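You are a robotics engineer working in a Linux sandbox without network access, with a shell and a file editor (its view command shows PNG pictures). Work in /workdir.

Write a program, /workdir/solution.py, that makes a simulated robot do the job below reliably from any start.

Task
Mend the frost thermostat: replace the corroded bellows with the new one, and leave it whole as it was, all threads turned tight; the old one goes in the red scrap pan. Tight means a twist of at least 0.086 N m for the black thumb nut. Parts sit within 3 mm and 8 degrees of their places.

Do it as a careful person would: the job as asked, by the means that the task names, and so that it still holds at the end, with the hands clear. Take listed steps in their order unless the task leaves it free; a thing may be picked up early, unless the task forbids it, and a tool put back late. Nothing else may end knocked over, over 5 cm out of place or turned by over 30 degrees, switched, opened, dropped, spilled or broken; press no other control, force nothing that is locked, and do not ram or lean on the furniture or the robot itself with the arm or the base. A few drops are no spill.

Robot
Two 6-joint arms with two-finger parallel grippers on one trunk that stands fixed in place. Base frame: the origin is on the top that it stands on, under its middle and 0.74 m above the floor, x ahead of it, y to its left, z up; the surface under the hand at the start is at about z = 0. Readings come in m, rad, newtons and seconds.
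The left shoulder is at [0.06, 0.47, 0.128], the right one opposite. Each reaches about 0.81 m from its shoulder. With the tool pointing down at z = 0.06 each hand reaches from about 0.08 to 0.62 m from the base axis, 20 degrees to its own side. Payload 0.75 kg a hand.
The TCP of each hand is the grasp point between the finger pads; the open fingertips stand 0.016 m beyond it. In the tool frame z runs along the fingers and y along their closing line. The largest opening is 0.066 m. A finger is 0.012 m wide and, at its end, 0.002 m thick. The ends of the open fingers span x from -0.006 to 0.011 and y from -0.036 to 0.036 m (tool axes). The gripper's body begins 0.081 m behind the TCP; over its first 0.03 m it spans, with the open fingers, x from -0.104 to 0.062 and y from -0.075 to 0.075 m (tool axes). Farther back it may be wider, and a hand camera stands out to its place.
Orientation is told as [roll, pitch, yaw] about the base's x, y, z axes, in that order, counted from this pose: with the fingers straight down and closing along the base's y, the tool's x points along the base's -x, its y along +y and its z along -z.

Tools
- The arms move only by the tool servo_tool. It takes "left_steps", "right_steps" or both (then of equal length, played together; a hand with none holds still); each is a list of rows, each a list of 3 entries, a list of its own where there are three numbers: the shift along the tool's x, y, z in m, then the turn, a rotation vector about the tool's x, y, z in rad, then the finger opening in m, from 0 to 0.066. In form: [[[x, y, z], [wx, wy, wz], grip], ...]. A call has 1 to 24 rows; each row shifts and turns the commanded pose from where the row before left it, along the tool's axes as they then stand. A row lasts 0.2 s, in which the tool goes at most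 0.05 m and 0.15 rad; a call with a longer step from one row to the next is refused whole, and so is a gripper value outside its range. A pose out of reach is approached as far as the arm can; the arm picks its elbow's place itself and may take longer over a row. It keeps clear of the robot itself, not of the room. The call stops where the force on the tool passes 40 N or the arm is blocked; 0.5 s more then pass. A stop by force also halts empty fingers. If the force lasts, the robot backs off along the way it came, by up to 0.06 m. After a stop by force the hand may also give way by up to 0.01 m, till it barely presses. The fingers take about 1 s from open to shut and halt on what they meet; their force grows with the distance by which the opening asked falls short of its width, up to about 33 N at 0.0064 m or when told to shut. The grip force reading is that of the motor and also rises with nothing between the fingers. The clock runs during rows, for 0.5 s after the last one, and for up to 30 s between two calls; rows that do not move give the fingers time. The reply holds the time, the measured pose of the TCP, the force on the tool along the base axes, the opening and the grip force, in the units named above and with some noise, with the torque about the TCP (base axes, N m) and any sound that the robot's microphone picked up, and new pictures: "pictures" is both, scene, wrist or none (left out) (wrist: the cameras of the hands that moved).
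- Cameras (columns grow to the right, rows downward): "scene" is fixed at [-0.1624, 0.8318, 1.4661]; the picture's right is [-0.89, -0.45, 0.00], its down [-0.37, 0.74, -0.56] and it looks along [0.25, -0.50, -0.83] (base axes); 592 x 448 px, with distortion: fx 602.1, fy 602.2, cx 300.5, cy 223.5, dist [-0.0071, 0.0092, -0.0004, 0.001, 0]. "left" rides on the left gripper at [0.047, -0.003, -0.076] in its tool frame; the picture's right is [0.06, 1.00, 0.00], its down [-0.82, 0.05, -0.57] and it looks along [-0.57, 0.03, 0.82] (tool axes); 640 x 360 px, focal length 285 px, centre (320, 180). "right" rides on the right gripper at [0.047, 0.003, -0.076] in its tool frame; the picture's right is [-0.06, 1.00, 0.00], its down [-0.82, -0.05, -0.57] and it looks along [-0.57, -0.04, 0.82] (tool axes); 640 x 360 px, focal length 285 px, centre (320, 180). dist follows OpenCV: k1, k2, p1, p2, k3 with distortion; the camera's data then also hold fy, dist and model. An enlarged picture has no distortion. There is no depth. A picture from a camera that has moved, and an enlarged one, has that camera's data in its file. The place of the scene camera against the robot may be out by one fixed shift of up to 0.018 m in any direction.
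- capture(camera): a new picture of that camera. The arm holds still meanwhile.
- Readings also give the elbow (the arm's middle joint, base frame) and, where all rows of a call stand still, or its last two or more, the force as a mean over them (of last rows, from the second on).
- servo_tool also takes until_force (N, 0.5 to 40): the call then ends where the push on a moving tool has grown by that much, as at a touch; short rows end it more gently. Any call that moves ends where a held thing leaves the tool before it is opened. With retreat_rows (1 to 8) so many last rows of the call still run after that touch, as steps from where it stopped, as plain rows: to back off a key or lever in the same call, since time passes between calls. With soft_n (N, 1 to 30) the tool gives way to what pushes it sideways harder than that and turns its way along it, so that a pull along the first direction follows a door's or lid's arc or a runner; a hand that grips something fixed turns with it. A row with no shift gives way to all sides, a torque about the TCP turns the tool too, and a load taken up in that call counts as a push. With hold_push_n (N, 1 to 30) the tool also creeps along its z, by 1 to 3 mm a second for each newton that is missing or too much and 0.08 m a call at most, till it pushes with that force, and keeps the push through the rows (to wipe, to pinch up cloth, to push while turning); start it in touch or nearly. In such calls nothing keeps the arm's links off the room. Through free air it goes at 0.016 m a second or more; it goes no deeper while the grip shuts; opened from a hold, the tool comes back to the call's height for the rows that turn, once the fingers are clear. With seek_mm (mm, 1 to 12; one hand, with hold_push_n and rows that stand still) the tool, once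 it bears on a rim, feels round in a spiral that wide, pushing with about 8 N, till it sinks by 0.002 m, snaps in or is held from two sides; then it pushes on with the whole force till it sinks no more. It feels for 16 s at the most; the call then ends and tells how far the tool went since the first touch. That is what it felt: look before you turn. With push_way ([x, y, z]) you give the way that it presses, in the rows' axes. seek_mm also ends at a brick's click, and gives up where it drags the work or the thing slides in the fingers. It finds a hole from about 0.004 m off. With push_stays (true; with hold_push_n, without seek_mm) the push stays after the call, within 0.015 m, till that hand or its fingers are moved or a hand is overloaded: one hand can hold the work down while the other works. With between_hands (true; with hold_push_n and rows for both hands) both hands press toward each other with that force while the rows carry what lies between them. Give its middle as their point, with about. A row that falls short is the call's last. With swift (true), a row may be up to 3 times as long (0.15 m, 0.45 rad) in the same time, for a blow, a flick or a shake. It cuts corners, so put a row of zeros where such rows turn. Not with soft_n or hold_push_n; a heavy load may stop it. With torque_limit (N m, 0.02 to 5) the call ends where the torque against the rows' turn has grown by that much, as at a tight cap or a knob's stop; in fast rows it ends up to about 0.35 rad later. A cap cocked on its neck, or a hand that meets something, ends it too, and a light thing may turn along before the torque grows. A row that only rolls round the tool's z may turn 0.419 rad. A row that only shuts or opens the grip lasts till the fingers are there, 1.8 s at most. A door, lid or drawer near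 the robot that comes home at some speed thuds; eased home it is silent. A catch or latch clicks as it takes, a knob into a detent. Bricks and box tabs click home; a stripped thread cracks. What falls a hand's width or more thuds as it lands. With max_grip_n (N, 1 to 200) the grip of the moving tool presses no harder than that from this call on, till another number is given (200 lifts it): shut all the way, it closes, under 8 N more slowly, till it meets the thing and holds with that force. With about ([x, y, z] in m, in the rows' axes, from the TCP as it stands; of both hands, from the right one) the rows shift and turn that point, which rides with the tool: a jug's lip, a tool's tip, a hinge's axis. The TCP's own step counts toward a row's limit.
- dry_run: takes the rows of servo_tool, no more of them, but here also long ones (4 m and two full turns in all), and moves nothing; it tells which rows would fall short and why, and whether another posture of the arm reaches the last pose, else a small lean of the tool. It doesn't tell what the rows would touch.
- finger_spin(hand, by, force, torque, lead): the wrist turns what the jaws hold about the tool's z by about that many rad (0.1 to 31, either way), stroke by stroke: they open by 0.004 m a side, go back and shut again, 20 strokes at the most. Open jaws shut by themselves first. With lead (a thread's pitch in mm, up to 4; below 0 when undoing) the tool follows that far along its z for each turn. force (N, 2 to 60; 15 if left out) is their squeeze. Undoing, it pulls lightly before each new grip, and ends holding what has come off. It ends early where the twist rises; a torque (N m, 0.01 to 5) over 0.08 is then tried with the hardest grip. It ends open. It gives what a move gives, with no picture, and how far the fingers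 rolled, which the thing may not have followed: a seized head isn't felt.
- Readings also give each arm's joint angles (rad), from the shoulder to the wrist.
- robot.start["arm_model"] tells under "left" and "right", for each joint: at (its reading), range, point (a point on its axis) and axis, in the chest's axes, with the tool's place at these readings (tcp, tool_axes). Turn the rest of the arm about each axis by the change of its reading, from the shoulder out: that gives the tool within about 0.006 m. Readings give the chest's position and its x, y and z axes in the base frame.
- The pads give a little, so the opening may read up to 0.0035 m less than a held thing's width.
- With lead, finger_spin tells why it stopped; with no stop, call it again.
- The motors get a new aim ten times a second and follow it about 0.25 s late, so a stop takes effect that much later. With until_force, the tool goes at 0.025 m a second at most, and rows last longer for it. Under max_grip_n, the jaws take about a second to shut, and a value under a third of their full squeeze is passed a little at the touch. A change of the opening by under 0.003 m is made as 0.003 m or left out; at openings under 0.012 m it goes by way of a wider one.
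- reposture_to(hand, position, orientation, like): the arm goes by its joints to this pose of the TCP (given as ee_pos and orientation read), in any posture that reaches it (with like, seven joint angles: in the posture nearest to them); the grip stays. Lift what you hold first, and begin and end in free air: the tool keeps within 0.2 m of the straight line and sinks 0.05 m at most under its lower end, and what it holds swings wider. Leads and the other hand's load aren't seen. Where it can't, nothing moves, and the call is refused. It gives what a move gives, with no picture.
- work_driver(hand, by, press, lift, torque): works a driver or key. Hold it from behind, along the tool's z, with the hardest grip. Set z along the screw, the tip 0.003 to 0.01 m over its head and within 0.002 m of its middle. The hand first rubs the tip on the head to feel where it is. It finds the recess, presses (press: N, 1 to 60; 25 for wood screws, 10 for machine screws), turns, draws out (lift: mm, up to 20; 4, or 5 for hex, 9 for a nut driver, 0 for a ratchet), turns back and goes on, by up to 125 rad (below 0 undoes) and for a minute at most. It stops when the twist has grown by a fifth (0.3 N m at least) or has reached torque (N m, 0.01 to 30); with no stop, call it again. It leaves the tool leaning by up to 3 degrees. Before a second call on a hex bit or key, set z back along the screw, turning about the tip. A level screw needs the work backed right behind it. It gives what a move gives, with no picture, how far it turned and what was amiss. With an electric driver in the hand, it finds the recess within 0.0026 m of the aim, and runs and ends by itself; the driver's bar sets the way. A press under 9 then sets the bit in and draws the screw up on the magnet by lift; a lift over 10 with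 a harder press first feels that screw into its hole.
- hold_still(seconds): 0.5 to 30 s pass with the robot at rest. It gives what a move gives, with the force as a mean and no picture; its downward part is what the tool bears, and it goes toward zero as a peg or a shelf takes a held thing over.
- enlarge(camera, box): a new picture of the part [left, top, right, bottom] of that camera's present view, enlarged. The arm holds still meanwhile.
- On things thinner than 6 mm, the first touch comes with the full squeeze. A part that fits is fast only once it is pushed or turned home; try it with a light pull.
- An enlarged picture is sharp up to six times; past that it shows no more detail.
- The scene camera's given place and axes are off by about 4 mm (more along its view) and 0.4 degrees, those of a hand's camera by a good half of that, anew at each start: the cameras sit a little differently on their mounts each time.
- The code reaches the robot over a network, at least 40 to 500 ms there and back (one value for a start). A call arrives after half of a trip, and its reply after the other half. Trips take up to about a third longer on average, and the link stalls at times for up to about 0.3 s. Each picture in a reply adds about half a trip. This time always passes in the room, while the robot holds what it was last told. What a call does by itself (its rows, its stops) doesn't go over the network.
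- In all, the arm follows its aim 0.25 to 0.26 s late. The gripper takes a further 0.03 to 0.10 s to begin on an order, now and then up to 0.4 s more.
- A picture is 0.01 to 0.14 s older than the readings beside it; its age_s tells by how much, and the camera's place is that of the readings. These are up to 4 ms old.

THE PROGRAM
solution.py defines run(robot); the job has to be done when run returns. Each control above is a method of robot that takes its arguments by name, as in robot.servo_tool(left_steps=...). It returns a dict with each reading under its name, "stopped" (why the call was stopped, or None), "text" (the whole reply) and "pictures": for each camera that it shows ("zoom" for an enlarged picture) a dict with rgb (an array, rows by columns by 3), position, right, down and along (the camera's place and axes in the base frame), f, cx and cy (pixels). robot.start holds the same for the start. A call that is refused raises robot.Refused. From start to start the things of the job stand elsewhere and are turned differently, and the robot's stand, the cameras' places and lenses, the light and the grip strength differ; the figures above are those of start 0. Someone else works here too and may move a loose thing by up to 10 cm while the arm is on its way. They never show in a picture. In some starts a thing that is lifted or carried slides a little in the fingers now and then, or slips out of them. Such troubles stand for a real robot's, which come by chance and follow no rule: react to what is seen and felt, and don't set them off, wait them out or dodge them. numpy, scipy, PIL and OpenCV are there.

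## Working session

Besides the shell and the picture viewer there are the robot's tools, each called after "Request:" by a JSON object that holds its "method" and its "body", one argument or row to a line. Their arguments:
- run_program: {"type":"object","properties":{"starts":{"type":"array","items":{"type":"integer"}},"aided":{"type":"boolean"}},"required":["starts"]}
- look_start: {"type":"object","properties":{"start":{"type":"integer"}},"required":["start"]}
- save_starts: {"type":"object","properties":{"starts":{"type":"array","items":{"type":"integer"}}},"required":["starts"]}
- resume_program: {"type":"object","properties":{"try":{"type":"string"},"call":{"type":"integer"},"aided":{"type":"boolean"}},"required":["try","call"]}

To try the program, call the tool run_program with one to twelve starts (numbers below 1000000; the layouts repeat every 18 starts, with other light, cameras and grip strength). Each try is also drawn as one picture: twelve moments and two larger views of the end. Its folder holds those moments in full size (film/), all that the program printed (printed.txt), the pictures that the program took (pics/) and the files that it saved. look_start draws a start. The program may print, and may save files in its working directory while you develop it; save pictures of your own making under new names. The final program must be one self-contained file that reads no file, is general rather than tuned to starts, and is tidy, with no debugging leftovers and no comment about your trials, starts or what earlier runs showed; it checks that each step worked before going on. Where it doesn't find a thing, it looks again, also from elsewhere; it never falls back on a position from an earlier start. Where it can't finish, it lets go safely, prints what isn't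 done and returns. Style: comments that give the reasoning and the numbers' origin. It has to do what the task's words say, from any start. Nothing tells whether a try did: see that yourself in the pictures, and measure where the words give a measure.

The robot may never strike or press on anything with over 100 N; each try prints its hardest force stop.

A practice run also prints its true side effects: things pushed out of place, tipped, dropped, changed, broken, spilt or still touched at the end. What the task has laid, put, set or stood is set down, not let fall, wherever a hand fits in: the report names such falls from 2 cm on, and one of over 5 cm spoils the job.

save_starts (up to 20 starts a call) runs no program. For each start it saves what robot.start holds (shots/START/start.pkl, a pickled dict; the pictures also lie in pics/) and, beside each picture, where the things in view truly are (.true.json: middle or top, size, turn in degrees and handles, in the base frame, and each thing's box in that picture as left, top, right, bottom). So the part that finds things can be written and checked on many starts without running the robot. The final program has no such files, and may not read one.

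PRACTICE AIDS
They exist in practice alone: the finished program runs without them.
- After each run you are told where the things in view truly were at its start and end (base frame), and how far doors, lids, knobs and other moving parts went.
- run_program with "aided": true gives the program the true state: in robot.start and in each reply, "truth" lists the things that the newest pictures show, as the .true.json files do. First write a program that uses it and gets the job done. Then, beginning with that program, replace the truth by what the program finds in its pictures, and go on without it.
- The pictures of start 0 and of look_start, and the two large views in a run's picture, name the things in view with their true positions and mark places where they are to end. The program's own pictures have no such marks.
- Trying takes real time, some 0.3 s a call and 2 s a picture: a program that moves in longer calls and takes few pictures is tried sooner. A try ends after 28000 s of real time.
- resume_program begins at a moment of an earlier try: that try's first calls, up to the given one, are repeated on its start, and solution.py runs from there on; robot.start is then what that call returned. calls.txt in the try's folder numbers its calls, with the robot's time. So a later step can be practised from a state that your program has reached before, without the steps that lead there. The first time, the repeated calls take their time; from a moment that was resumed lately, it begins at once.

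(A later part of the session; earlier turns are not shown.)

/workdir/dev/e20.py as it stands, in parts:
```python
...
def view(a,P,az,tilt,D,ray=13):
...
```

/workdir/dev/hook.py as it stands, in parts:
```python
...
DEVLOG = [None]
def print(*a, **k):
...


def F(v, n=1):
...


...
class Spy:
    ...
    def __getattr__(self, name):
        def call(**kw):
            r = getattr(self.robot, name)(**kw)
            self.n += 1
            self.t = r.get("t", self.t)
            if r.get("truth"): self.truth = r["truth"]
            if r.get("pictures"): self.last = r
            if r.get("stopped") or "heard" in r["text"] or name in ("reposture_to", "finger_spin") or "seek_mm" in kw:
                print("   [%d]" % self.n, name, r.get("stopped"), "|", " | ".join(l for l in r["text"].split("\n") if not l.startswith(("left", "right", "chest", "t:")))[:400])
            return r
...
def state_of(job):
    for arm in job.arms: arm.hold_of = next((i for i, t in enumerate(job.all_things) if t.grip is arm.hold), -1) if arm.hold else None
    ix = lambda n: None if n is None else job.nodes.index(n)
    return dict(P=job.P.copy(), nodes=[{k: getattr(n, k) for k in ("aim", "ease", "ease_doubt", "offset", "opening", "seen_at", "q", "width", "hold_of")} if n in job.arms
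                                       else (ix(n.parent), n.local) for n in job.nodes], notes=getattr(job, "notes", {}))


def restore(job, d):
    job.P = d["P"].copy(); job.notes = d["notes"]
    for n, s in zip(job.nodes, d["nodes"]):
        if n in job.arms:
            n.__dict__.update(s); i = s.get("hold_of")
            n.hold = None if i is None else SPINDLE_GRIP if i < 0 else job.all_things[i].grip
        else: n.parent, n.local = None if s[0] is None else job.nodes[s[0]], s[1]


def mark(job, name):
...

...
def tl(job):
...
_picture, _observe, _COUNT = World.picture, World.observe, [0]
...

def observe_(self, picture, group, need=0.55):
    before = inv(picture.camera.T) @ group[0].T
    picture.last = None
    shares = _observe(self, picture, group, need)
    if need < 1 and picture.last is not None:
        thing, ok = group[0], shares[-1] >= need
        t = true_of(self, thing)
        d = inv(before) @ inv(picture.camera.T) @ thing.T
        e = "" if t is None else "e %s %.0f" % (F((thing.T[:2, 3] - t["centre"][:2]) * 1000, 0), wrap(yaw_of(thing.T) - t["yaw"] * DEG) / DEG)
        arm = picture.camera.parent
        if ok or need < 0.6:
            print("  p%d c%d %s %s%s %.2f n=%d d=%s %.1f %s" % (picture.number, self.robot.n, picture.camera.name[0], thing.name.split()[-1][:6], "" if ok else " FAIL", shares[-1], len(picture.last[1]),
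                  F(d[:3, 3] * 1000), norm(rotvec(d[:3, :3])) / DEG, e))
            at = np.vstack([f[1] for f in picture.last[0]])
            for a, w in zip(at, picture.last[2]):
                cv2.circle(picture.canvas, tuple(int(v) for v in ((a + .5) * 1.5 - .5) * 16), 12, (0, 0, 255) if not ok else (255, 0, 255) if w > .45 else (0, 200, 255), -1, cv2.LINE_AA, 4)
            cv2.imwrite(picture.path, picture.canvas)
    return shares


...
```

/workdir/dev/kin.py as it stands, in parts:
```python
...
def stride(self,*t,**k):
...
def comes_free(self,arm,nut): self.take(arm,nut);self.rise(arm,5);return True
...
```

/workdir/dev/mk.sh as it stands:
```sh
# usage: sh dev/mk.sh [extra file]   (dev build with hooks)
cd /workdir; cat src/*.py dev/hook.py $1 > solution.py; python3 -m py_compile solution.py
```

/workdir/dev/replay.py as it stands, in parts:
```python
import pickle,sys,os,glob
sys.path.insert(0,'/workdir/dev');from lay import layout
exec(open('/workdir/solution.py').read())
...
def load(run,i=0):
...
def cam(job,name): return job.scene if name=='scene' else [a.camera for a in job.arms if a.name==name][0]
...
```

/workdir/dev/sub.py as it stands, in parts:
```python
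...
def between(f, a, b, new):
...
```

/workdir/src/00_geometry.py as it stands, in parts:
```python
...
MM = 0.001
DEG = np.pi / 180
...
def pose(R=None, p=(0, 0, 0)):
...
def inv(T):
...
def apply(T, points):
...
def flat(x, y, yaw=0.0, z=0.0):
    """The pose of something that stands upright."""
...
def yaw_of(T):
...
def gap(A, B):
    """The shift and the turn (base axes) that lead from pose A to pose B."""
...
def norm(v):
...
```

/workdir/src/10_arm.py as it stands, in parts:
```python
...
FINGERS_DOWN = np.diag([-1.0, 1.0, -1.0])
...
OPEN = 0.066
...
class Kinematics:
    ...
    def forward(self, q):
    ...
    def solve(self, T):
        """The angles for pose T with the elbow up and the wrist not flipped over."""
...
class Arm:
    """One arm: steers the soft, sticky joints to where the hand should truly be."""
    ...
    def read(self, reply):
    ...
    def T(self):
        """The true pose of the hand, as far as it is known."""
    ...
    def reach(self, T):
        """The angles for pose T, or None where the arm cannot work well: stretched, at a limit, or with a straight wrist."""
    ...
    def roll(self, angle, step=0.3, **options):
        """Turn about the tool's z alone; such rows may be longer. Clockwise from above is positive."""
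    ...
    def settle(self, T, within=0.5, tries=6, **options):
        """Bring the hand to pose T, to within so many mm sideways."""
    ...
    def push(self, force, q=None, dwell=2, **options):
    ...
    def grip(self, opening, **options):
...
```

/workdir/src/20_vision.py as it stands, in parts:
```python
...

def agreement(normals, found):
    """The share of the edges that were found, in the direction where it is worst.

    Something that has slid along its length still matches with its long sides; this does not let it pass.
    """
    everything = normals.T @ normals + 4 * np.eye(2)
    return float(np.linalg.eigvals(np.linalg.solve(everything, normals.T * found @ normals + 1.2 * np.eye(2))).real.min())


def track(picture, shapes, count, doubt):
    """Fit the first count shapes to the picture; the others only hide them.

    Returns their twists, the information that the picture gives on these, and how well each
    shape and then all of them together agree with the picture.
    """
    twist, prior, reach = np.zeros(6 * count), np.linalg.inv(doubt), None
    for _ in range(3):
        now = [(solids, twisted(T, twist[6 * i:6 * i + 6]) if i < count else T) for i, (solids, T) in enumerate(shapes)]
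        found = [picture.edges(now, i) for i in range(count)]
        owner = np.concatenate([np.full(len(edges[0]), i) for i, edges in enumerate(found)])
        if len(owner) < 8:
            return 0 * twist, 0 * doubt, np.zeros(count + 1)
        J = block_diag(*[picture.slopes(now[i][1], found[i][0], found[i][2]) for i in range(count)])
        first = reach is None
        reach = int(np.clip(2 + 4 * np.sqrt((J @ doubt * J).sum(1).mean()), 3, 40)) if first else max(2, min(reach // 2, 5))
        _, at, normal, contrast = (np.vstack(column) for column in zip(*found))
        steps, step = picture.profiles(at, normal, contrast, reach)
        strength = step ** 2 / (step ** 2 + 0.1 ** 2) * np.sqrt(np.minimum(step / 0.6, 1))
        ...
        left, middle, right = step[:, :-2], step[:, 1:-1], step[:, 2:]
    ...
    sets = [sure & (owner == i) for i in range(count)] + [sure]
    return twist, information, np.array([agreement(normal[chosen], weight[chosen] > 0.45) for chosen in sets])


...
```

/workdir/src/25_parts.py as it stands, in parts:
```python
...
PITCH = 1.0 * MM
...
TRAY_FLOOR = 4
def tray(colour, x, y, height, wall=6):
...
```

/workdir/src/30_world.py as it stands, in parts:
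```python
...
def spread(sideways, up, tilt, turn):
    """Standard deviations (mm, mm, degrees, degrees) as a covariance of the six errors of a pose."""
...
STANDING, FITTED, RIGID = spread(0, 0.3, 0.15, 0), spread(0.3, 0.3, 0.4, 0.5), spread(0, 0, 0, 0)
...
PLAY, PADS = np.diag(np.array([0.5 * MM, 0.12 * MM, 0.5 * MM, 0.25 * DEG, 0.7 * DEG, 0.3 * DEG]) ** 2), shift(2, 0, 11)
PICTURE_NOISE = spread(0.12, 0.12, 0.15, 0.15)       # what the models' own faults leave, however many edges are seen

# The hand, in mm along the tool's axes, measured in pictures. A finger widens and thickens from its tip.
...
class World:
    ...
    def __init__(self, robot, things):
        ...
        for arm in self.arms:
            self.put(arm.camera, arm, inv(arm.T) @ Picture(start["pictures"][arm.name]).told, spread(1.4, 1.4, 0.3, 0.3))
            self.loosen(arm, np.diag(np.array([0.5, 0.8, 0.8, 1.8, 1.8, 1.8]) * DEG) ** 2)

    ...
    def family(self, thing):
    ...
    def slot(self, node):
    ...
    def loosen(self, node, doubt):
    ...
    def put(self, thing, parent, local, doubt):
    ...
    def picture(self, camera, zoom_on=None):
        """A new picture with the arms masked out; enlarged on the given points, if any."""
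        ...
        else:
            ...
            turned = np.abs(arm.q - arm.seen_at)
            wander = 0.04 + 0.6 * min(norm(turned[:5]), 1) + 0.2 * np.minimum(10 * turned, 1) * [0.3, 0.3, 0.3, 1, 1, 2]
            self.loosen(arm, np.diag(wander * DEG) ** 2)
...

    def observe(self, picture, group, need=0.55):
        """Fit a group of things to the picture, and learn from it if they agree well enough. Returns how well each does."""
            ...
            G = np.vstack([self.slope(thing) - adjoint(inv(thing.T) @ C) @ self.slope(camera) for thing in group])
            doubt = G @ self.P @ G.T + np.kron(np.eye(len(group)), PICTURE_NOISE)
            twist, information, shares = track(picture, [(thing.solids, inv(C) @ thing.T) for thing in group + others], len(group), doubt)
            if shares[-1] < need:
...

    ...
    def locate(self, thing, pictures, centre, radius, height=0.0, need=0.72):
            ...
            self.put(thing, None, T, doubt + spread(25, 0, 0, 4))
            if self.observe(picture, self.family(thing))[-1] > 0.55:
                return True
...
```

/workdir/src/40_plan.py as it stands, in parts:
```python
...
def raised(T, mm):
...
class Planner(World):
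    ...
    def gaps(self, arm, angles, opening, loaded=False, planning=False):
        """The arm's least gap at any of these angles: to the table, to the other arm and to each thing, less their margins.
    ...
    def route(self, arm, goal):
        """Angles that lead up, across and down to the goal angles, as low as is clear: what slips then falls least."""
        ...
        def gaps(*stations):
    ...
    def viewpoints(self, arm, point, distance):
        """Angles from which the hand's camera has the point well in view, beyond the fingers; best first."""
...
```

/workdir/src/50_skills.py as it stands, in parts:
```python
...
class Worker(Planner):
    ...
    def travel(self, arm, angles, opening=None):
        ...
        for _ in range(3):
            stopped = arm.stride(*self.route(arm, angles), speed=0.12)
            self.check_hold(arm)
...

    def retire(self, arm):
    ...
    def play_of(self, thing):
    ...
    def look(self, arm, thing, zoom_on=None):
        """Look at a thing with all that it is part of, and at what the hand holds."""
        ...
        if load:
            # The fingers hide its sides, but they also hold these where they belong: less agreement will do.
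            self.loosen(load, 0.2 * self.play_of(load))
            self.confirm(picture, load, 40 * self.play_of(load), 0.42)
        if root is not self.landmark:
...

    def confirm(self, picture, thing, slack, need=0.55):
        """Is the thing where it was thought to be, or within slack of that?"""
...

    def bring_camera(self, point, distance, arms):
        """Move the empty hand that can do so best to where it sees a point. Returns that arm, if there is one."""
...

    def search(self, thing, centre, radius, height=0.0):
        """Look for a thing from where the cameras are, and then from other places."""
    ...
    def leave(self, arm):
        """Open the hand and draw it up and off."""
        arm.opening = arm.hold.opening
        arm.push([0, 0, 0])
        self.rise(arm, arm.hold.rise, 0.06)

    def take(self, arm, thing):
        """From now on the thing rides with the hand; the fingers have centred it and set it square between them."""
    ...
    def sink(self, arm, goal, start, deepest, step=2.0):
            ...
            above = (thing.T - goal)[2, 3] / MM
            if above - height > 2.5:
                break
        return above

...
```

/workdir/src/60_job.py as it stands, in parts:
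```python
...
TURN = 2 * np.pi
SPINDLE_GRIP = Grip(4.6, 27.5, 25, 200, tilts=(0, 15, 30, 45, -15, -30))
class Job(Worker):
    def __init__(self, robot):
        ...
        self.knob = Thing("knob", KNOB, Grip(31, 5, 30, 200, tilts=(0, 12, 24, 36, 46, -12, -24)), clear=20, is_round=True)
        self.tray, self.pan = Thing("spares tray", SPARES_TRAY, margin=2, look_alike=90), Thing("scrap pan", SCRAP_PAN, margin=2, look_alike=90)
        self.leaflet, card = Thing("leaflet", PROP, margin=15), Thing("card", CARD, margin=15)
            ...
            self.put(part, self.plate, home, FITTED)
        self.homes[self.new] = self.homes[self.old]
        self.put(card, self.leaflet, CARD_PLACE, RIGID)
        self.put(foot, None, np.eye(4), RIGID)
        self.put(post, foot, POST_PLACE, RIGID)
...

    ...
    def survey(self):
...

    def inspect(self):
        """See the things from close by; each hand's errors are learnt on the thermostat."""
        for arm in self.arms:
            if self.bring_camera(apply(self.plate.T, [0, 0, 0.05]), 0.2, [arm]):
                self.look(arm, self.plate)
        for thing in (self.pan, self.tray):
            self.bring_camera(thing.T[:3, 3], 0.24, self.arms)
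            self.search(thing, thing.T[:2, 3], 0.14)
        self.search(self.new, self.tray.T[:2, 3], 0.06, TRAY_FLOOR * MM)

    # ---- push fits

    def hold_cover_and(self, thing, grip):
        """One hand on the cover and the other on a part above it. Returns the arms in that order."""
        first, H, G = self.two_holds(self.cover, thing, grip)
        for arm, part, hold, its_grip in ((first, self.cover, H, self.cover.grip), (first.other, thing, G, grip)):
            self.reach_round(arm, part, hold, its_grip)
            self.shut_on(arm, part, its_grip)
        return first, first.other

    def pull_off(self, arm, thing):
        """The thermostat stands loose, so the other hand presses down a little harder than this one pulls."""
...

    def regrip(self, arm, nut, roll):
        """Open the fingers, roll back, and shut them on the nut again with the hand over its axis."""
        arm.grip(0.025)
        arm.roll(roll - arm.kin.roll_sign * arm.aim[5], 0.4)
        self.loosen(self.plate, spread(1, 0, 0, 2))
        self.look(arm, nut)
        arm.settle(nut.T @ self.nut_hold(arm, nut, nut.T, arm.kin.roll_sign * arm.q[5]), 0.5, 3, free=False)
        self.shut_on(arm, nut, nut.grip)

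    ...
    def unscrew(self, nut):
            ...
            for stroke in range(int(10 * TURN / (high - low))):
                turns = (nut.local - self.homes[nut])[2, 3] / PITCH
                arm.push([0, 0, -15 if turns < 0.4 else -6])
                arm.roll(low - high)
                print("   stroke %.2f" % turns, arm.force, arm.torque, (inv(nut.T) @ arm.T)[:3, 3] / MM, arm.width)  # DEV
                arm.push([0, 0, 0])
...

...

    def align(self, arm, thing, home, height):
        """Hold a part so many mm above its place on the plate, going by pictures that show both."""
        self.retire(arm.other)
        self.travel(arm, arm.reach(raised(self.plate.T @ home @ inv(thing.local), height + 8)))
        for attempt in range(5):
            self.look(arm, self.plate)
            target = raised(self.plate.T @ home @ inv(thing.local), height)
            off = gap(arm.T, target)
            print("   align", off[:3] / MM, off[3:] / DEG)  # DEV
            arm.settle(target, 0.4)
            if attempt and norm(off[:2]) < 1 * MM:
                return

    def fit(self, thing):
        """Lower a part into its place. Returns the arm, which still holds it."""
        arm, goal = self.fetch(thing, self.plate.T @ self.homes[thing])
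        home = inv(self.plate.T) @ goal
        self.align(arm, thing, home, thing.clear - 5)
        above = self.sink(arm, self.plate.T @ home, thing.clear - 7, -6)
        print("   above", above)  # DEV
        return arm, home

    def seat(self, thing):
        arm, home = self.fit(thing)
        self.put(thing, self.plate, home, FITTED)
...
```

```bash
cd /workdir; python3 - <<'E'
import sys;sys.path.insert(0,'/workdir/dev');from sub import *
sub('30','wander = 0.04 + 0.6 * min(norm(turned[:5]), 1) + 0.2 * np.minimum(10 * turned, 1) * [0.3, 0.3, 0.3, 1, 1, 2]','wander = 0.02 + 0.06 * min(norm(turned[:5]), 1) + 0.08 * np.minimum(10 * turned, 1) * [0.3, 0.3, 0.3, 1, 1, 1.5]')
sub('30','spread(1.4, 1.4, 0.3, 0.3))','spread(2, 3.5, 0.25, 0.25))')
sub('30','[0.5, 0.8, 0.8, 1.8, 1.8, 1.8]','[0.6, 0.6, 0.6, 1.8, 1.8, 1.8]')
sub('30','''PICTURE_NOISE = spread(0.12, 0.12, 0.15, 0.15)       # what the models' own faults leave, however many edges are seen
''','''# What the models' own faults leave, however many edges are seen. The rims of trays and cards are easily mixed up.
SHARP, ROUGH = spread(0.12, 0.12, 0.15, 0.15), spread(7, 7, 3, 3)
''')
sub('30','''            doubt = G @ self.P @ G.T + np.kron(np.eye(len(group)), PICTURE_NOISE)
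''','''            # Distance is judged by size, and sizes are known to some thousandths.
            depth = np.concatenate([np.r_[0.004 * (inv(thing.T) @ C)[:3, 3], 0, 0, 0] for thing in group])
            doubt = G @ self.P @ G.T + np.outer(depth, depth) + block_diag(*[ROUGH if thing.margin else SHARP for thing in group])
''')
sub('60','SPARES_TRAY, margin=2','SPARES_TRAY, margin=4');sub('60','SCRAP_PAN, margin=2','SCRAP_PAN, margin=4')
# agreement with the benefit of the doubt
between('20','def agreement','def track','''def agreement(normals, found, unseen):
    """The share of the edges that were found, in the direction where it is worst; it is `unseen` where there are none.

    Something that has slid along its length still matches with its long sides; this does not let it pass.
    """
    everything = normals.T @ normals + 4 * np.eye(2)
    return float(np.linalg.eigvals(np.linalg.solve(everything, normals.T * found @ normals + 4 * unseen * np.eye(2))).real.min())


''')
sub('20','def track(picture, shapes, count, doubt):','def track(picture, shapes, count, doubt, unseen):')
sub('20','weight[chosen] > 0.45) for','weight[chosen] > 0.45, unseen) for')
sub('30','def observe(self, picture, group, need=0.55):','def observe(self, picture, group, need=0.6, unseen=0.3):')
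sub('30','len(group), doubt)','len(group), doubt, unseen)')
sub('30','if self.observe(picture, self.family(thing))[-1] > 0.55:','if self.observe(picture, self.family(thing))[-1] > 0.6:')
between('50','    def confirm','    def bring_camera','''    def confirm(self, picture, thing, slack):
        """Does the picture fit with the thing being where it was thought to be, or within slack of that?"""
        if self.observe(picture, self.family(thing), unseen=0.8)[-1] > 0.6:
            return True
        self.loosen(thing, slack)
        return self.observe(picture, self.family(thing), unseen=0.8)[-1] > 0.6

''')
sub('50','''            # The fingers hide its sides, but they also hold these where they belong: less agreement will do.
''','')
sub('50','40 * self.play_of(load), 0.42)','40 * self.play_of(load))')
s=open('/workdir/dev/hook.py').read()
s=s.replace('def observe_(self, picture, group, need=0.55):','def observe_(self, picture, group, need=0.6, unseen=0.3):').replace('_observe(self, picture, group, need)','_observe(self, picture, group, need, unseen)').replace('if ok or need < 0.6:','if ok or need < 0.61:')
open('/workdir/dev/hook.py','w').write(s)
E
sh dev/mk.sh; cat > dev/cal4.py <<'E'
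exec(open('/workdir/dev/replay.py').read())
for run in sys.argv[1:]:
    job,f=load(run);job=Job(Spy(f));DEVLOG[0]=open('/dev/null','w');m0={a:a.camera.local for a in job.arms}
    def setq(*a,**k):
        for i,arm in enumerate(job.arms): st=f.E[f.i]['state']['nodes'][i];arm.q,arm.width=st['q'],st['width']
    for a in job.arms: a.stride=setq
    job.survey()
    while f.i<len(f.E):
        setq();e=f.E[f.i];c=cam(job,e['camera']);p=job.picture(c)
        if c.parent is None or norm((c.T-job.plate.T)[:3,3])>.4: continue
        B=inv(c.T)@job.plate.T;s=job.observe(p,job.family(job.plate),.7)[-1];D=inv(B)@inv(c.T)@job.plate.T
        if s>.7: builtins.print(e['number'],e['camera'][0],'d',F(D[:3,3]*1000),'off',F(c.parent.offset/DEG),'mount',F((inv(m0[c.parent])@c.local)[:3,3]*1000),'sd',F(np.sqrt(np.diag(job.P)[job.slot(c)][:3])*1000),'pl',F(job.plate.T[:3,3]*1000))
E
python3 dev/cal4.py 036_start31 036_start57
```

```text
4 l d 0.7,2.2,-2.3 off 0.3,-0.1,0.4,-0.6,0.1,0.1 mount -0.3,-0.6,1.2 sd 1.9,1.8,2.8 pl 258.7,-98.3,-0.0
5 r d 0.3,1.3,0.1 off 0.3,-0.1,0.0,1.9,-0.9,-1.3 mount 0.2,-0.3,0.6 sd 1.8,1.8,2.6 pl 260.0,-97.2,-0.0
10 l d -0.7,1.3,-0.0 off 0.2,0.0,0.4,-0.7,-0.0,0.0 mount 0.2,-1.1,-0.2 sd 1.7,1.6,2.1 pl 260.1,-97.0,-0.0
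11 l d -0.3,0.0,-0.1 off 0.2,0.1,0.3,-0.8,-0.0,-0.0 mount 0.5,-1.1,0.1 sd 1.5,1.5,1.7 pl 260.3,-97.1,-0.0
12 l d 1.2,-0.9,-0.4 off 0.1,-0.0,0.3,-0.8,-0.1,-0.2 mount -0.4,-1.7,0.0 sd 1.2,1.5,1.4 pl 260.7,-97.8,-0.0
13 l d -0.2,-0.3,0.3 off 0.1,0.0,0.3,-0.9,-0.1,-0.3 mount -0.3,-2.0,0.2 sd 1.2,1.4,1.3 pl 260.7,-97.7,-0.0
14 l d 0.5,0.5,-0.3 off 0.2,-0.0,0.3,-1.0,0.0,-0.1 mount 0.5,-2.6,0.2 sd 0.9,1.3,1.2 pl 260.9,-97.5,-0.0
15 l d -0.4,0.3,-0.2 off 0.2,-0.1,0.3,-0.9,-0.0,-0.2 mount 0.5,-2.6,0.3 sd 0.8,1.2,1.0 pl 261.0,-97.5,-0.0
16 l d -0.1,-0.4,-0.2 off 0.1,-0.1,0.3,-0.9,-0.1,-0.2 mount 0.4,-2.6,0.5 sd 0.7,1.2,1.0 pl 261.1,-97.7,-0.0
17 l d 0.3,-0.1,-0.3 off 0.1,-0.1,0.2,-0.8,0.0,-0.3 mount 0.4,-2.9,0.3 sd 0.6,1.1,0.9 pl 261.1,-97.4,-0.0
18 l d -0.4,0.7,0.2 off 0.1,-0.0,0.2,-0.7,-0.0,-0.2 mount 0.3,-2.9,0.2 sd 0.6,1.1,0.8 pl 260.9,-97.5,-0.0
19 l d -0.1,-0.3,-0.0 off 0.1,-0.0,0.2,-0.7,-0.0,-0.2 mount 0.3,-2.8,0.1 sd 0.6,1.1,0.8 pl 260.9,-97.6,-0.0
24 r d -0.9,-0.2,-0.8 off -0.0,-0.4,0.2,2.0,-1.2,-1.5 mount 1.1,-0.9,0.5 sd 1.1,1.4,2.0 pl 260.7,-97.6,0.0
25 r d -0.0,1.0,0.7 off -0.1,-0.4,0.1,2.2,-1.1,-1.5 mount 1.1,-1.0,1.0 sd 0.7,1.3,1.1 pl 261.3,-97.3,0.0
26 r d -1.0,0.2,0.2 off -0.2,-0.3,0.1,2.0,-1.1,-1.7 mount 1.0,-0.8,0.6 sd 0.7,1.1,0.8 pl 261.8,-97.1,0.0
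27 r d 2.8,-0.3,-1.2 off -0.2,-0.2,-0.3,1.9,-1.1,-1.7 mount 1.3,-1.3,1.1 sd 0.6,0.9,0.7 pl 262.8,-96.8,0.0
28 r d -0.2,0.3,0.1 off -0.1,-0.3,-0.2,1.8,-1.1,-1.8 mount 1.3,-1.6,1.1 sd 0.5,0.8,0.7 pl 262.8,-96.8,0.0
29 r d 0.1,-0.0,0.0 off -0.1,-0.3,-0.2,1.8,-1.1,-1.8 mount 1.3,-1.5,1.1 sd 0.5,0.8,0.6 pl 262.8,-96.8,0.0
30 r d -1.0,0.5,0.7 off -0.1,-0.2,-0.2,1.8,-1.0,-1.7 mount 1.3,-1.5,1.1 sd 0.5,0.7,0.6 pl 262.8,-96.9,0.0
31 r d 0.2,-0.1,-0.3 off -0.1,-0.2,-0.2,1.8,-0.9,-1.6 mount 1.3,-1.7,1.0 sd 0.4,0.6,0.6 pl 262.6,-97.0,0.0
32 r d 0.5,-0.2,0.1 off -0.1,-0.2,-0.2,1.8,-1.0,-1.6 mount 1.3,-1.5,1.0 sd 0.4,0.5,0.6 pl 262.7,-97.0,0.0
4 l d 0.5,4.1,1.0 off 0.5,0.1,0.1,0.1,-0.2,-0.1 mount -0.6,-0.3,1.3 sd 1.9,1.9,3.0 pl 313.1,1.7,0.0
5 r d -10.8,4.9,-5.2 off -0.8,-0.2,0.2,2.8,-0.2,0.7 mount -3.1,-0.2,2.4 sd 1.6,1.8,2.8 pl 314.5,5.4,-0.0
7 l d -0.1,1.3,-0.7 off 0.3,0.1,0.2,0.2,-0.3,-0.4 mount 0.1,-2.2,-1.7 sd 1.8,1.7,2.4 pl 314.1,6.0,-0.0
8 l d -0.1,0.1,0.0 off 0.3,0.1,0.2,0.2,-0.2,-0.4 mount 0.0,-2.3,-1.7 sd 1.8,1.7,2.4 pl 314.0,6.0,-0.0
9 l d 2.7,-2.9,-0.4 off 0.2,0.0,0.1,0.1,-0.3,-0.7 mount -0.5,-0.9,0.1 sd 0.9,1.4,1.9 pl 315.8,3.7,-0.0
10 l d -1.1,-0.3,0.4 off 0.2,0.0,0.0,0.1,-0.1,-0.7 mount -0.6,-1.6,1.0 sd 0.8,1.1,1.3 pl 315.5,4.1,-0.0
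11 l d -0.3,-0.5,-1.0 off 0.2,-0.1,0.1,0.1,-0.1,-0.7 mount -0.9,-1.9,1.0 sd 0.6,1.0,1.2 pl 315.4,4.2,-0.0
12 l d 0.4,-0.2,1.3 off 0.2,-0.1,0.1,0.1,-0.0,-0.7 mount -0.9,-2.0,1.1 sd 0.6,0.9,1.1 pl 315.1,4.4,0.0
13 l d -0.3,0.4,-0.4 off 0.2,-0.2,0.1,0.1,-0.1,-0.7 mount -1.0,-1.9,1.3 sd 0.5,0.9,1.1 pl 315.1,4.5,0.0
14 l d -0.2,-0.9,0.2 off 0.2,-0.2,0.1,0.0,-0.1,-0.7 mount -1.0,-1.8,1.3 sd 0.5,0.9,1.1 pl 315.3,4.5,-0.0
15 l d 0.9,1.9,0.9 off 0.3,-0.0,0.2,0.0,-0.2,-0.7 mount -0.9,-1.3,0.4 sd 0.4,0.8,0.9 pl 315.7,4.3,-0.0
16 l d 0.1,-0.7,-0.6 off 0.2,-0.1,0.3,0.0,-0.3,-0.7 mount -0.9,-1.4,0.1 sd 0.4,0.8,0.8 pl 315.8,4.3,0.0
17 l d -0.4,-0.2,0.0 off 0.2,-0.1,0.3,-0.0,-0.3,-0.7 mount -0.9,-1.5,0.2 sd 0.4,0.7,0.8 pl 315.8,4.3,0.0
22 r d 1.9,1.0,-0.8 off -0.9,-0.3,0.2,2.8,-0.1,0.8 mount -3.4,0.2,3.8 sd 1.2,1.6,1.8 pl 316.6,4.8,-0.0
23 r d -0.2,0.4,-0.5 off -0.9,-0.4,0.2,2.9,-0.1,0.6 mount -3.4,-0.1,3.7 sd 1.2,1.4,1.7 pl 316.5,4.8,-0.0
24 r d -1.3,2.1,1.3 off -0.9,-0.1,-0.0,2.7,0.2,0.6 mount -2.9,0.0,3.8 sd 0.8,1.4,1.2 pl 317.3,4.9,0.0
25 r d 0.5,-1.1,-1.5 off -0.9,-0.2,-0.1,2.6,0.1,0.6 mount -2.9,-0.1,3.7 sd 0.7,1.2,0.9 pl 317.6,5.0,0.0
26 r d -0.2,-0.4,0.2 off -0.9,-0.2,-0.1,2.6,-0.0,0.6 mount -2.8,-0.1,3.8 sd 0.7,1.1,0.9 pl 317.6,5.0,0.0
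27 r d -0.2,0.4,-0.5 off -1.0,-0.3,0.0,2.7,0.1,0.6 mount -2.6,-0.4,3.8 sd 0.7,1.0,0.8 pl 317.4,4.9,0.0
28 r d 0.1,-0.0,0.0 off -1.0,-0.3,0.0,2.8,-0.0,0.5 mount -2.8,-0.3,4.0 sd 0.4,0.9,0.8 pl 317.7,5.1,0.0
29 r d -0.3,-0.4,0.5 off -1.0,-0.3,0.1,2.7,-0.1,0.5 mount -2.7,-0.4,4.1 sd 0.4,0.8,0.8 pl 317.6,5.0,0.0
30 r d 0.2,0.4,-0.5 off -1.0,-0.3,0.1,2.7,-0.0,0.5 mount -2.8,-0.4,4.1 sd 0.4,0.8,0.7 pl 317.7,5.0,0.0
```

```bash
cd /workdir; python3 - <<'E'
import sys;sys.path.insert(0,'/workdir/dev');from sub import *
sub('20','return 0 * twist, 0 * doubt, np.zeros(count + 1)','return 0 * twist, 0 * doubt, np.full(count + 1, unseen)')
between('60','    def inspect','    # ---- push fits','''    def inspect(self):
        """See the things from close by. Views from unlike sides show how each camera and each joint is off."""
        for arm in self.arms:
            self.retire(arm.other)
            seen = []

            def novelty(T):
                return min((norm(gap(S, T)[3:]) + 3 * norm((S - T)[:3, 2]) for S in seen), default=0)

            for _ in range(3):
                views = self.viewpoints(arm, apply(self.plate.T, [0, 0, 0.05]), 0.19)
                if views:
                    seen.append(min(views, key=lambda view: view[0] - novelty(view[1]))[1])
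                    self.travel(arm, arm.reach(seen[-1]), OPEN)
                    self.look(arm, self.plate)
        for thing in (self.pan, self.tray):
            self.bring_camera(thing.T[:3, 3], 0.26, self.arms)
            self.search(thing, thing.T[:2, 3], 0.14)
        self.search(self.new, self.tray.T[:2, 3], 0.06, TRAY_FLOOR * MM)

''')
between('60','    def align','    def fit','''    def align(self, arm, thing, home, height):
        """Hold a part so many mm above its place on the plate, going by pictures that show both."""
        def target():
            return raised(self.plate.T @ home @ inv(thing.local), height)

        # The part hides much of the plate, so look first from further back; the cover has to go aside too.
        self.retire(arm.other)
        frame = flat(0, 0, yaw_of(target()))
        for back, side in ((30, 1), (30, -1), (0, 1), (0, -1), (0, 0)):
            angles = arm.reach(pose(None, apply(frame, [back * MM, side * 0.062 * (thing is self.cover), 10 * MM])) @ target())
            if angles is not None and self.gaps(arm, [angles], arm.width, True).min() > 0:
                break
        self.travel(arm, angles)
        self.look(arm, self.plate)
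        self.travel(arm, arm.reach(target()))
        for _ in range(4):
            self.look(arm, self.plate)
            off = gap(arm.T, target())
            print("   align", off[:3] / MM, off[3:] / DEG)  # DEV
            arm.settle(target(), 0.4)
            if norm(off[:2]) < 1.5 * MM:
                return

''')
sub('50','stopped = arm.stride(*self.route(arm, angles), speed=0.12)','stopped = arm.stride(*self.route(arm, angles), speed=0.12 if self.load(arm) else 0.2, dwell=2)')
sub('60','''                arm.push([0, 0, 0])
                nut.local = pose(None, (0, 0, PITCH * (high - low) / TURN)) @ nut.local
                if turns + (high - low) / TURN > 5 and self.comes_free(arm, nut):
''','''                self.wind(nut, (high - low) / TURN)
                if self.turns_up[nut] > 5.6 and self.comes_free(arm, nut):
''')
sub('60','''                turns = (nut.local - self.homes[nut])[2, 3] / PITCH
                arm.push([0, 0, -15 if turns < 0.4 else -6])
                arm.roll(low - high)
                print("   stroke %.2f" % turns,''','''                arm.push([0, 0, -15 if self.turns_up[nut] < 0.4 else -6])
                arm.roll(low - high, 0.35)
                print("   stroke %.2f" % self.turns_up[nut],''')
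sub('60','''        arm.grip(0.025)
''','''        arm.opening = 0.025
        arm.push([0, 0, 0])
''')
sub('60','nut.T, arm.kin.roll_sign * arm.q[5]), 0.5, 3, free=False)','nut.T, arm.kin.roll_sign * arm.q[5]), 0.6, 2, free=False)')
sub('60','''        self.look(arm, nut)
        start, before''','''        arm.push([0, 0, 0])
        self.look(arm, nut)
        start, before''')
sub('60','''    def regrip(''','''    def wind(self, nut, turns):
        self.turns_up[nut] += turns
        self.put(nut, self.plate, raised(self.homes[nut], max(self.turns_up[nut], 0) * PITCH / MM), FITTED)

    def regrip(''')
sub('60','''        self.homes[self.new] = self.homes[self.old]
''','''        self.homes[self.new] = self.homes[self.old]
        self.turns_up = {nut: 0.0 for nut in self.nuts}
''')
sub('50','''            if above - height > 2.5:
                break
''','''            print("     sink", height, above, arm.force[2], gap(thing.T, goal)[:2] / MM)  # DEV
            if above - height > 2.5:
                break
''')
s=open('/workdir/dev/hook.py').read()
s=s.replace('notes=getattr(job, "notes", {}))','notes=getattr(job, "notes", {}), turns=[job.turns_up[n] for n in job.nuts])').replace('job.notes = d["notes"]','job.notes = d["notes"]; job.turns_up = dict(zip(job.nuts, d.get("turns", (0, 0))))')
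s=s.replace('''"e %s %.0f" % (F((thing.T[:2, 3] - t["centre"][:2]) * 1000, 0),''','''"e %s %.0f" % (F((thing.T[:3, 3] - np.r_[t["centre"][:2], t["foot_top_z"][0]]) * 1000, 0),''')
open('/workdir/dev/hook.py','w').write(s)
E
cat > dev/r1.py <<'E'
RESUME, FIRST, LAST = None, 0, 9
def extra(job):
    arm, home = job.fit(job.bridge)
    job.notes["home"] = home
    mark(job, "b")
    job.look(arm, job.plate); tl(job)
E
sed -i 's/replace(.print("  .,.(lambda \*a:0)("  .)/replace("print(\\"  ","(lambda *a:0)(\\"  ")/' dev/kin.py; sh dev/mk.sh dev/r1.py; python3 dev/kin.py 13
```

```text
13 5s kR x38 t30/24 | PkL90 | !! take off the knob: Traceback (most recent call last):
  File "/workdir/dev/kin.py", line 48, in <module>
    for what,step in job.steps()[1:]: step()
                                      ~~~~^^
  File "<string>", line 1365, in take_off_knob
  File "<string>", line 1383, in lay_aside
  File "<string>", line 1244, in park
  File "<string>", line 1207, in set_down
  File "<string>", line 1145, in leave
AttributeError: 'NoneType' object has no attribute 'opening'
```

Request:
{"method": "run_program", "body": {
  "starts": [13],
  "aided": true
}}

```text
start 13: the program ran to its end; ended at 288 s after 121 calls; force stops 1, the hardest at 44 N; side effects: none; picture: runs/037_start13/film.png
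truly, at the start (base frame, m): thermostat wall plate middle [0.26, -0.099, 0.025], turned -76.0 degrees; new bellows middle [0.159, 0.18, 0.015], turned -76.0 degrees; vented cover middle [0.26, -0.099, 0.034], turned -76.0 degrees; temperature knob middle [0.262, -0.107, 0.067], turned -76.0 degrees; red scrap pan top [0.24, -0.32, 0.004], turned -90.0 degrees; scrap pan middle [0.24, -0.32, 0.015], turned -90.0 degrees; leaflet middle [0.477, -0.041, 0.133], turned -85.0 degrees
truly, at the end (base frame, m): thermostat wall plate middle [0.266, -0.08, 0.025], turned -78.0 degrees; new bellows middle [0.159, 0.18, 0.015], turned -76.0 degrees; switch bridge middle [0.267, -0.088, 0.05], turned -78.0 degrees; black thumb nut middle [0.275, -0.125, 0.046], turned -78.0 degrees; vented cover middle [0.28, -0.061, 0.051], turned -74.0 degrees; temperature knob middle [0.17, -0.107, 0.01], turned -77.0 degrees; corroded bellows middle [0.268, -0.087, 0.022], turned -80.0 degrees; red scrap pan top [0.24, -0.32, 0.004], turned -90.0 degrees; leaflet middle [0.477, -0.041, 0.133], turned -85.0 degrees; scrap pan middle [0.24, -0.32, 0.015], turned -90.0 degrees; spares tray middle [0.159, 0.18, 0.012], turned -76.0 degrees
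EXC <run_path>.Trouble: the left arm is held up on its way
```

```bash
cd /workdir/runs/037_start13; cut -c1-250 dev.txt | grep -v "^  File\|^    [a-z~^]" | sed -n '12,130p'
```

```text
  p2 c5 l pan 0.83 n=103 d=-0.9,-1.3,-0.2 0.1 e 7,4,0 -179
  p3 c5 r pan 0.79 n=69 d=0.8,-0.2,-0.0 0.5 e 7,5,0 -180
  p1 c5 s leafle 0.95 n=192 d=48.3,21.5,3.0 1.3 
  p2 c5 l leafle 0.93 n=134 d=8.6,6.0,0.9 1.1 
  p3 c5 r leafle 0.78 n=146 d=2.0,0.7,0.1 0.1 
MARK 1 call 5 t 10.0
STEP 1 see them from close by real 16
  p4 c7 l thermo 0.99 n=272 d=10.1,-1.3,-6.8 1.0 e 2,0,-0 -1
  p5 c9 l thermo 0.86 n=324 d=2.1,1.1,1.0 1.0 e 0,1,-0 -0
  p6 c12 l thermo 0.96 n=295 d=1.2,0.9,-0.2 0.5 e 0,2,-0 -0
  p7 c15 r thermo 0.98 n=213 d=-1.6,-0.1,-2.0 0.3 e -0,1,-0 -0
  p8 c17 r thermo 0.99 n=334 d=-0.9,-0.6,0.8 0.2 e -0,1,-0 -0
  p9 c20 r thermo 0.98 n=236 d=0.6,1.0,-0.6 0.1 e 1,1,-0 -0
  p10 c22 r pan 0.94 n=224 d=1.3,3.5,0.1 1.9 e 5,5,0 -180
  p11 c25 l tray FAIL 0.49 n=217 d=-5.6,-5.1,-0.1 0.2 e 4,-1,-0 -0
  p13 c28 s tray 0.65 n=230 d=-0.0,-0.6,-0.5 1.7 e 6,-4,-0 177
  p14 c29 l bellow 0.86 n=59 d=-0.5,0.9,3.2 0.0 e -1,4,3 76
MARK 2 call 29 t 71.4
STEP 2 take off the knob real 59
  p15 c33 r thermo 0.99 n=300 d=-0.5,0.2,0.4 0.1 e 1,1,-0 -0
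  p16 c35 r thermo 0.99 n=285 d=-0.2,-0.5,0.0 0.1 e 1,1,-0 -0
  p17 c40 l thermo 0.88 n=264 d=-1.3,-1.8,-1.6 0.7 e 2,1,-0 0
  p18 c42 l thermo 0.88 n=254 d=0.0,0.0,0.1 0.1 e 2,1,-0 1
  p19 c44 l thermo 0.88 n=269 d=0.0,0.2,-0.0 0.1 e 2,1,-0 1
  p20 c46 l thermo 0.89 n=263 d=-0.2,-0.1,-0.2 0.1 e 2,1,-0 1
   pull 6 0.2,1.4,-11.6 -2.1,0.5,16.2 -0.31 0.03 0.06
   [56] servo_tool None | heard: pop
   pull 10 -2.2,5.5,-10.2 -1.1,0.1,21.7 4.1 0.03 0.06
  p21 c62 l knob 0.71 n=212 d=-1.1,0.3,0.6 0.9 e 2,1,1 1
     sink 1.0 1.5 4.1 -0.25,0.50
     sink -1.5 1.2 4.5 -0.25,0.49
  p22 c68 l knob 0.63 n=230 d=0.2,0.3,0.9 0.1 e 3,1,1 0
MARK 3 call 70 t 153.1
STEP 3 take off the cover real 163
  p23 c73 r thermo 0.96 n=119 d=-0.0,-1.8,0.1 0.3 e 2,1,-0 -0
  p24 c79 l thermo 0.96 n=57 d=0.5,0.5,0.1 0.3 e 3,-0,-0 0
   [87] servo_tool None | heard: pop
   pull 6 0.4,1.8,-14.2 -0.5,-2.1,15.4 1.5 0.06 0.00
   pull 10 4.1,3.3,-16.4 3.8,-12.8,21.5 2.2 0.06 0.00
   pull 14 2.5,0.2,-22.6 0.8,-6.8,25.8 2.4 0.06 0.00
   pull 18 -0.5,-1.9,-26.7 1.2,-7.3,29.8 2.4 0.06 0.00
   pull 22 -0.9,-1.4,-30.3 -2.2,2.8,30.8 2.5 0.06 0.00
   [97] servo_tool stopped in row 3 (left hand): the force on the tool passed its limit at 44 N (the readings are from after the stop); the commanded pose is now the measured one | stops so far: 1, the hardest at 44 N | stopped in row 3 (left hand): 
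   pull 26 0.3,-2.3,-0.9 -2.1,4.8,-0.8 2.7 0.06 0.00
   pull 30 3.4,-8.9,-28.0 -0.3,7.8,11.2 1.7 0.06 0.00
   pull 34 6.2,-6.4,-27.2 1.3,10.2,12.3 1.3 0.06 0.00
   TROUBLE the cover does not come off
   TROUBLE the left arm is held up on its way
   TROUBLE the left arm is held up on its way
   TROUBLE the left arm is held up on its way
   TROUBLE the left arm is held up on its way
   TROUBLE the left arm is held up on its way
Traceback (most recent call last):
<run_path>.Trouble: the left arm is held up on its way

END calls 121 pictures 24 real 340
```

View /workdir/runs/037_start13/film.png

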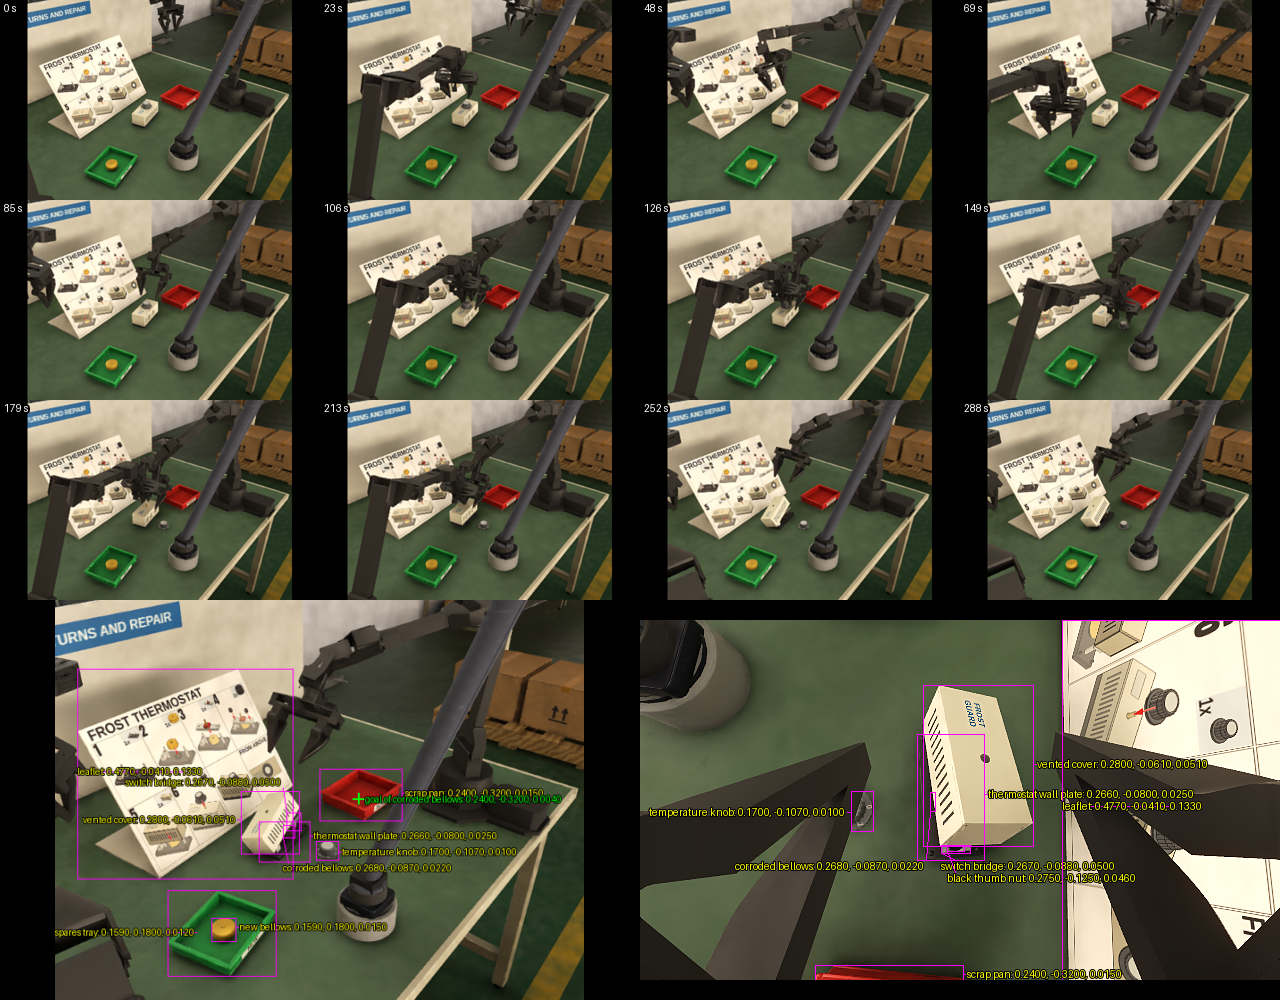

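```bash
cd /workdir; cat > dev/r1.py <<'E'
RESUME, FIRST, LAST = ("037_start13", "3"), 3, 3
def extra(job):
    arm, holder = job.hold_cover_and(job.bridge, SPINDLE_GRIP)
    mark(job, "h")
    _play = Arm.play
    def play(self, steps, end, **k):
        r = _play(self, steps, end, **k)
        print("   c%d" % job.robot.n, self.name, len(steps), "L", (job.arms[0].q - job.arms[0].aim) / DEG, "R", (job.arms[1].q - job.arms[1].aim) / DEG, "q", self.q / DEG, "F", self.force, self.width*1000)
        if r: print(job.robot.reply["text"])
        return r
    Arm.play = play
    try: job.pull_off(arm, job.cover)
    except Trouble: pass
    job.leave(holder)
    try: job.retire(holder)
    except Trouble: pass
    T = holder.kin.forward(holder.q)
    e = Rotation.from_matrix(T[:3,:3] @ FINGERS_DOWN.T).as_euler("xyz")
    r = job.robot.reposture_to(hand=holder.name, position=T[:3,3].tolist(), orientation=e.tolist(), like=np.insert(holder.q, 2, 0).tolist())
    holder.aim = holder.q; holder.read(r); print(r["t"], (holder.q - holder.aim) / DEG)
    job.retire(holder)
    job.travel(holder, holder.lookouts[2])
E
sed -i 's/            self.n += 1/            self.n += 1; self.reply = r/' dev/hook.py; sh dev/mk.sh dev/r1.py
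```

```text
(no output)
```

Request:
{"method": "resume_program", "body": {
  "try": "037_start13",
  "call": 70,
  "aided": true
}}

```text
start 13: the program ran to its end; ended at 240 s after 41 calls; force stops 2, the hardest at 45 N; side effects: fr cover is still touched; picture: runs/038_start13/film.png
truly, at the start (base frame, m): thermostat wall plate middle [0.26, -0.099, 0.025], turned -76.0 degrees; new bellows middle [0.159, 0.18, 0.015], turned -76.0 degrees; vented cover middle [0.26, -0.099, 0.034], turned -76.0 degrees; temperature knob middle [0.262, -0.107, 0.067], turned -76.0 degrees; red scrap pan top [0.24, -0.32, 0.004], turned -90.0 degrees; scrap pan middle [0.24, -0.32, 0.015], turned -90.0 degrees; leaflet middle [0.477, -0.041, 0.133], turned -85.0 degrees
truly, at the end (base frame, m): thermostat wall plate middle [0.265, -0.081, 0.025], turned -79.0 degrees; new bellows middle [0.159, 0.18, 0.015], turned -76.0 degrees; switch bridge middle [0.267, -0.089, 0.05], turned -79.0 degrees; black thumb nut middle [0.259, -0.052, 0.046], turned -79.0 degrees; vented cover middle [0.27, -0.074, 0.092], turned -80.0 degrees; temperature knob middle [0.17, -0.107, 0.01], turned -77.0 degrees; corroded bellows middle [0.267, -0.09, 0.022], turned -78.0 degrees; red scrap pan top [0.24, -0.32, 0.004], turned -90.0 degrees; leaflet middle [0.477, -0.041, 0.133], turned -85.0 degrees; scrap pan middle [0.24, -0.32, 0.015], turned -90.0 degrees; spares tray middle [0.159, 0.18, 0.012], turned -76.0 degrees
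```

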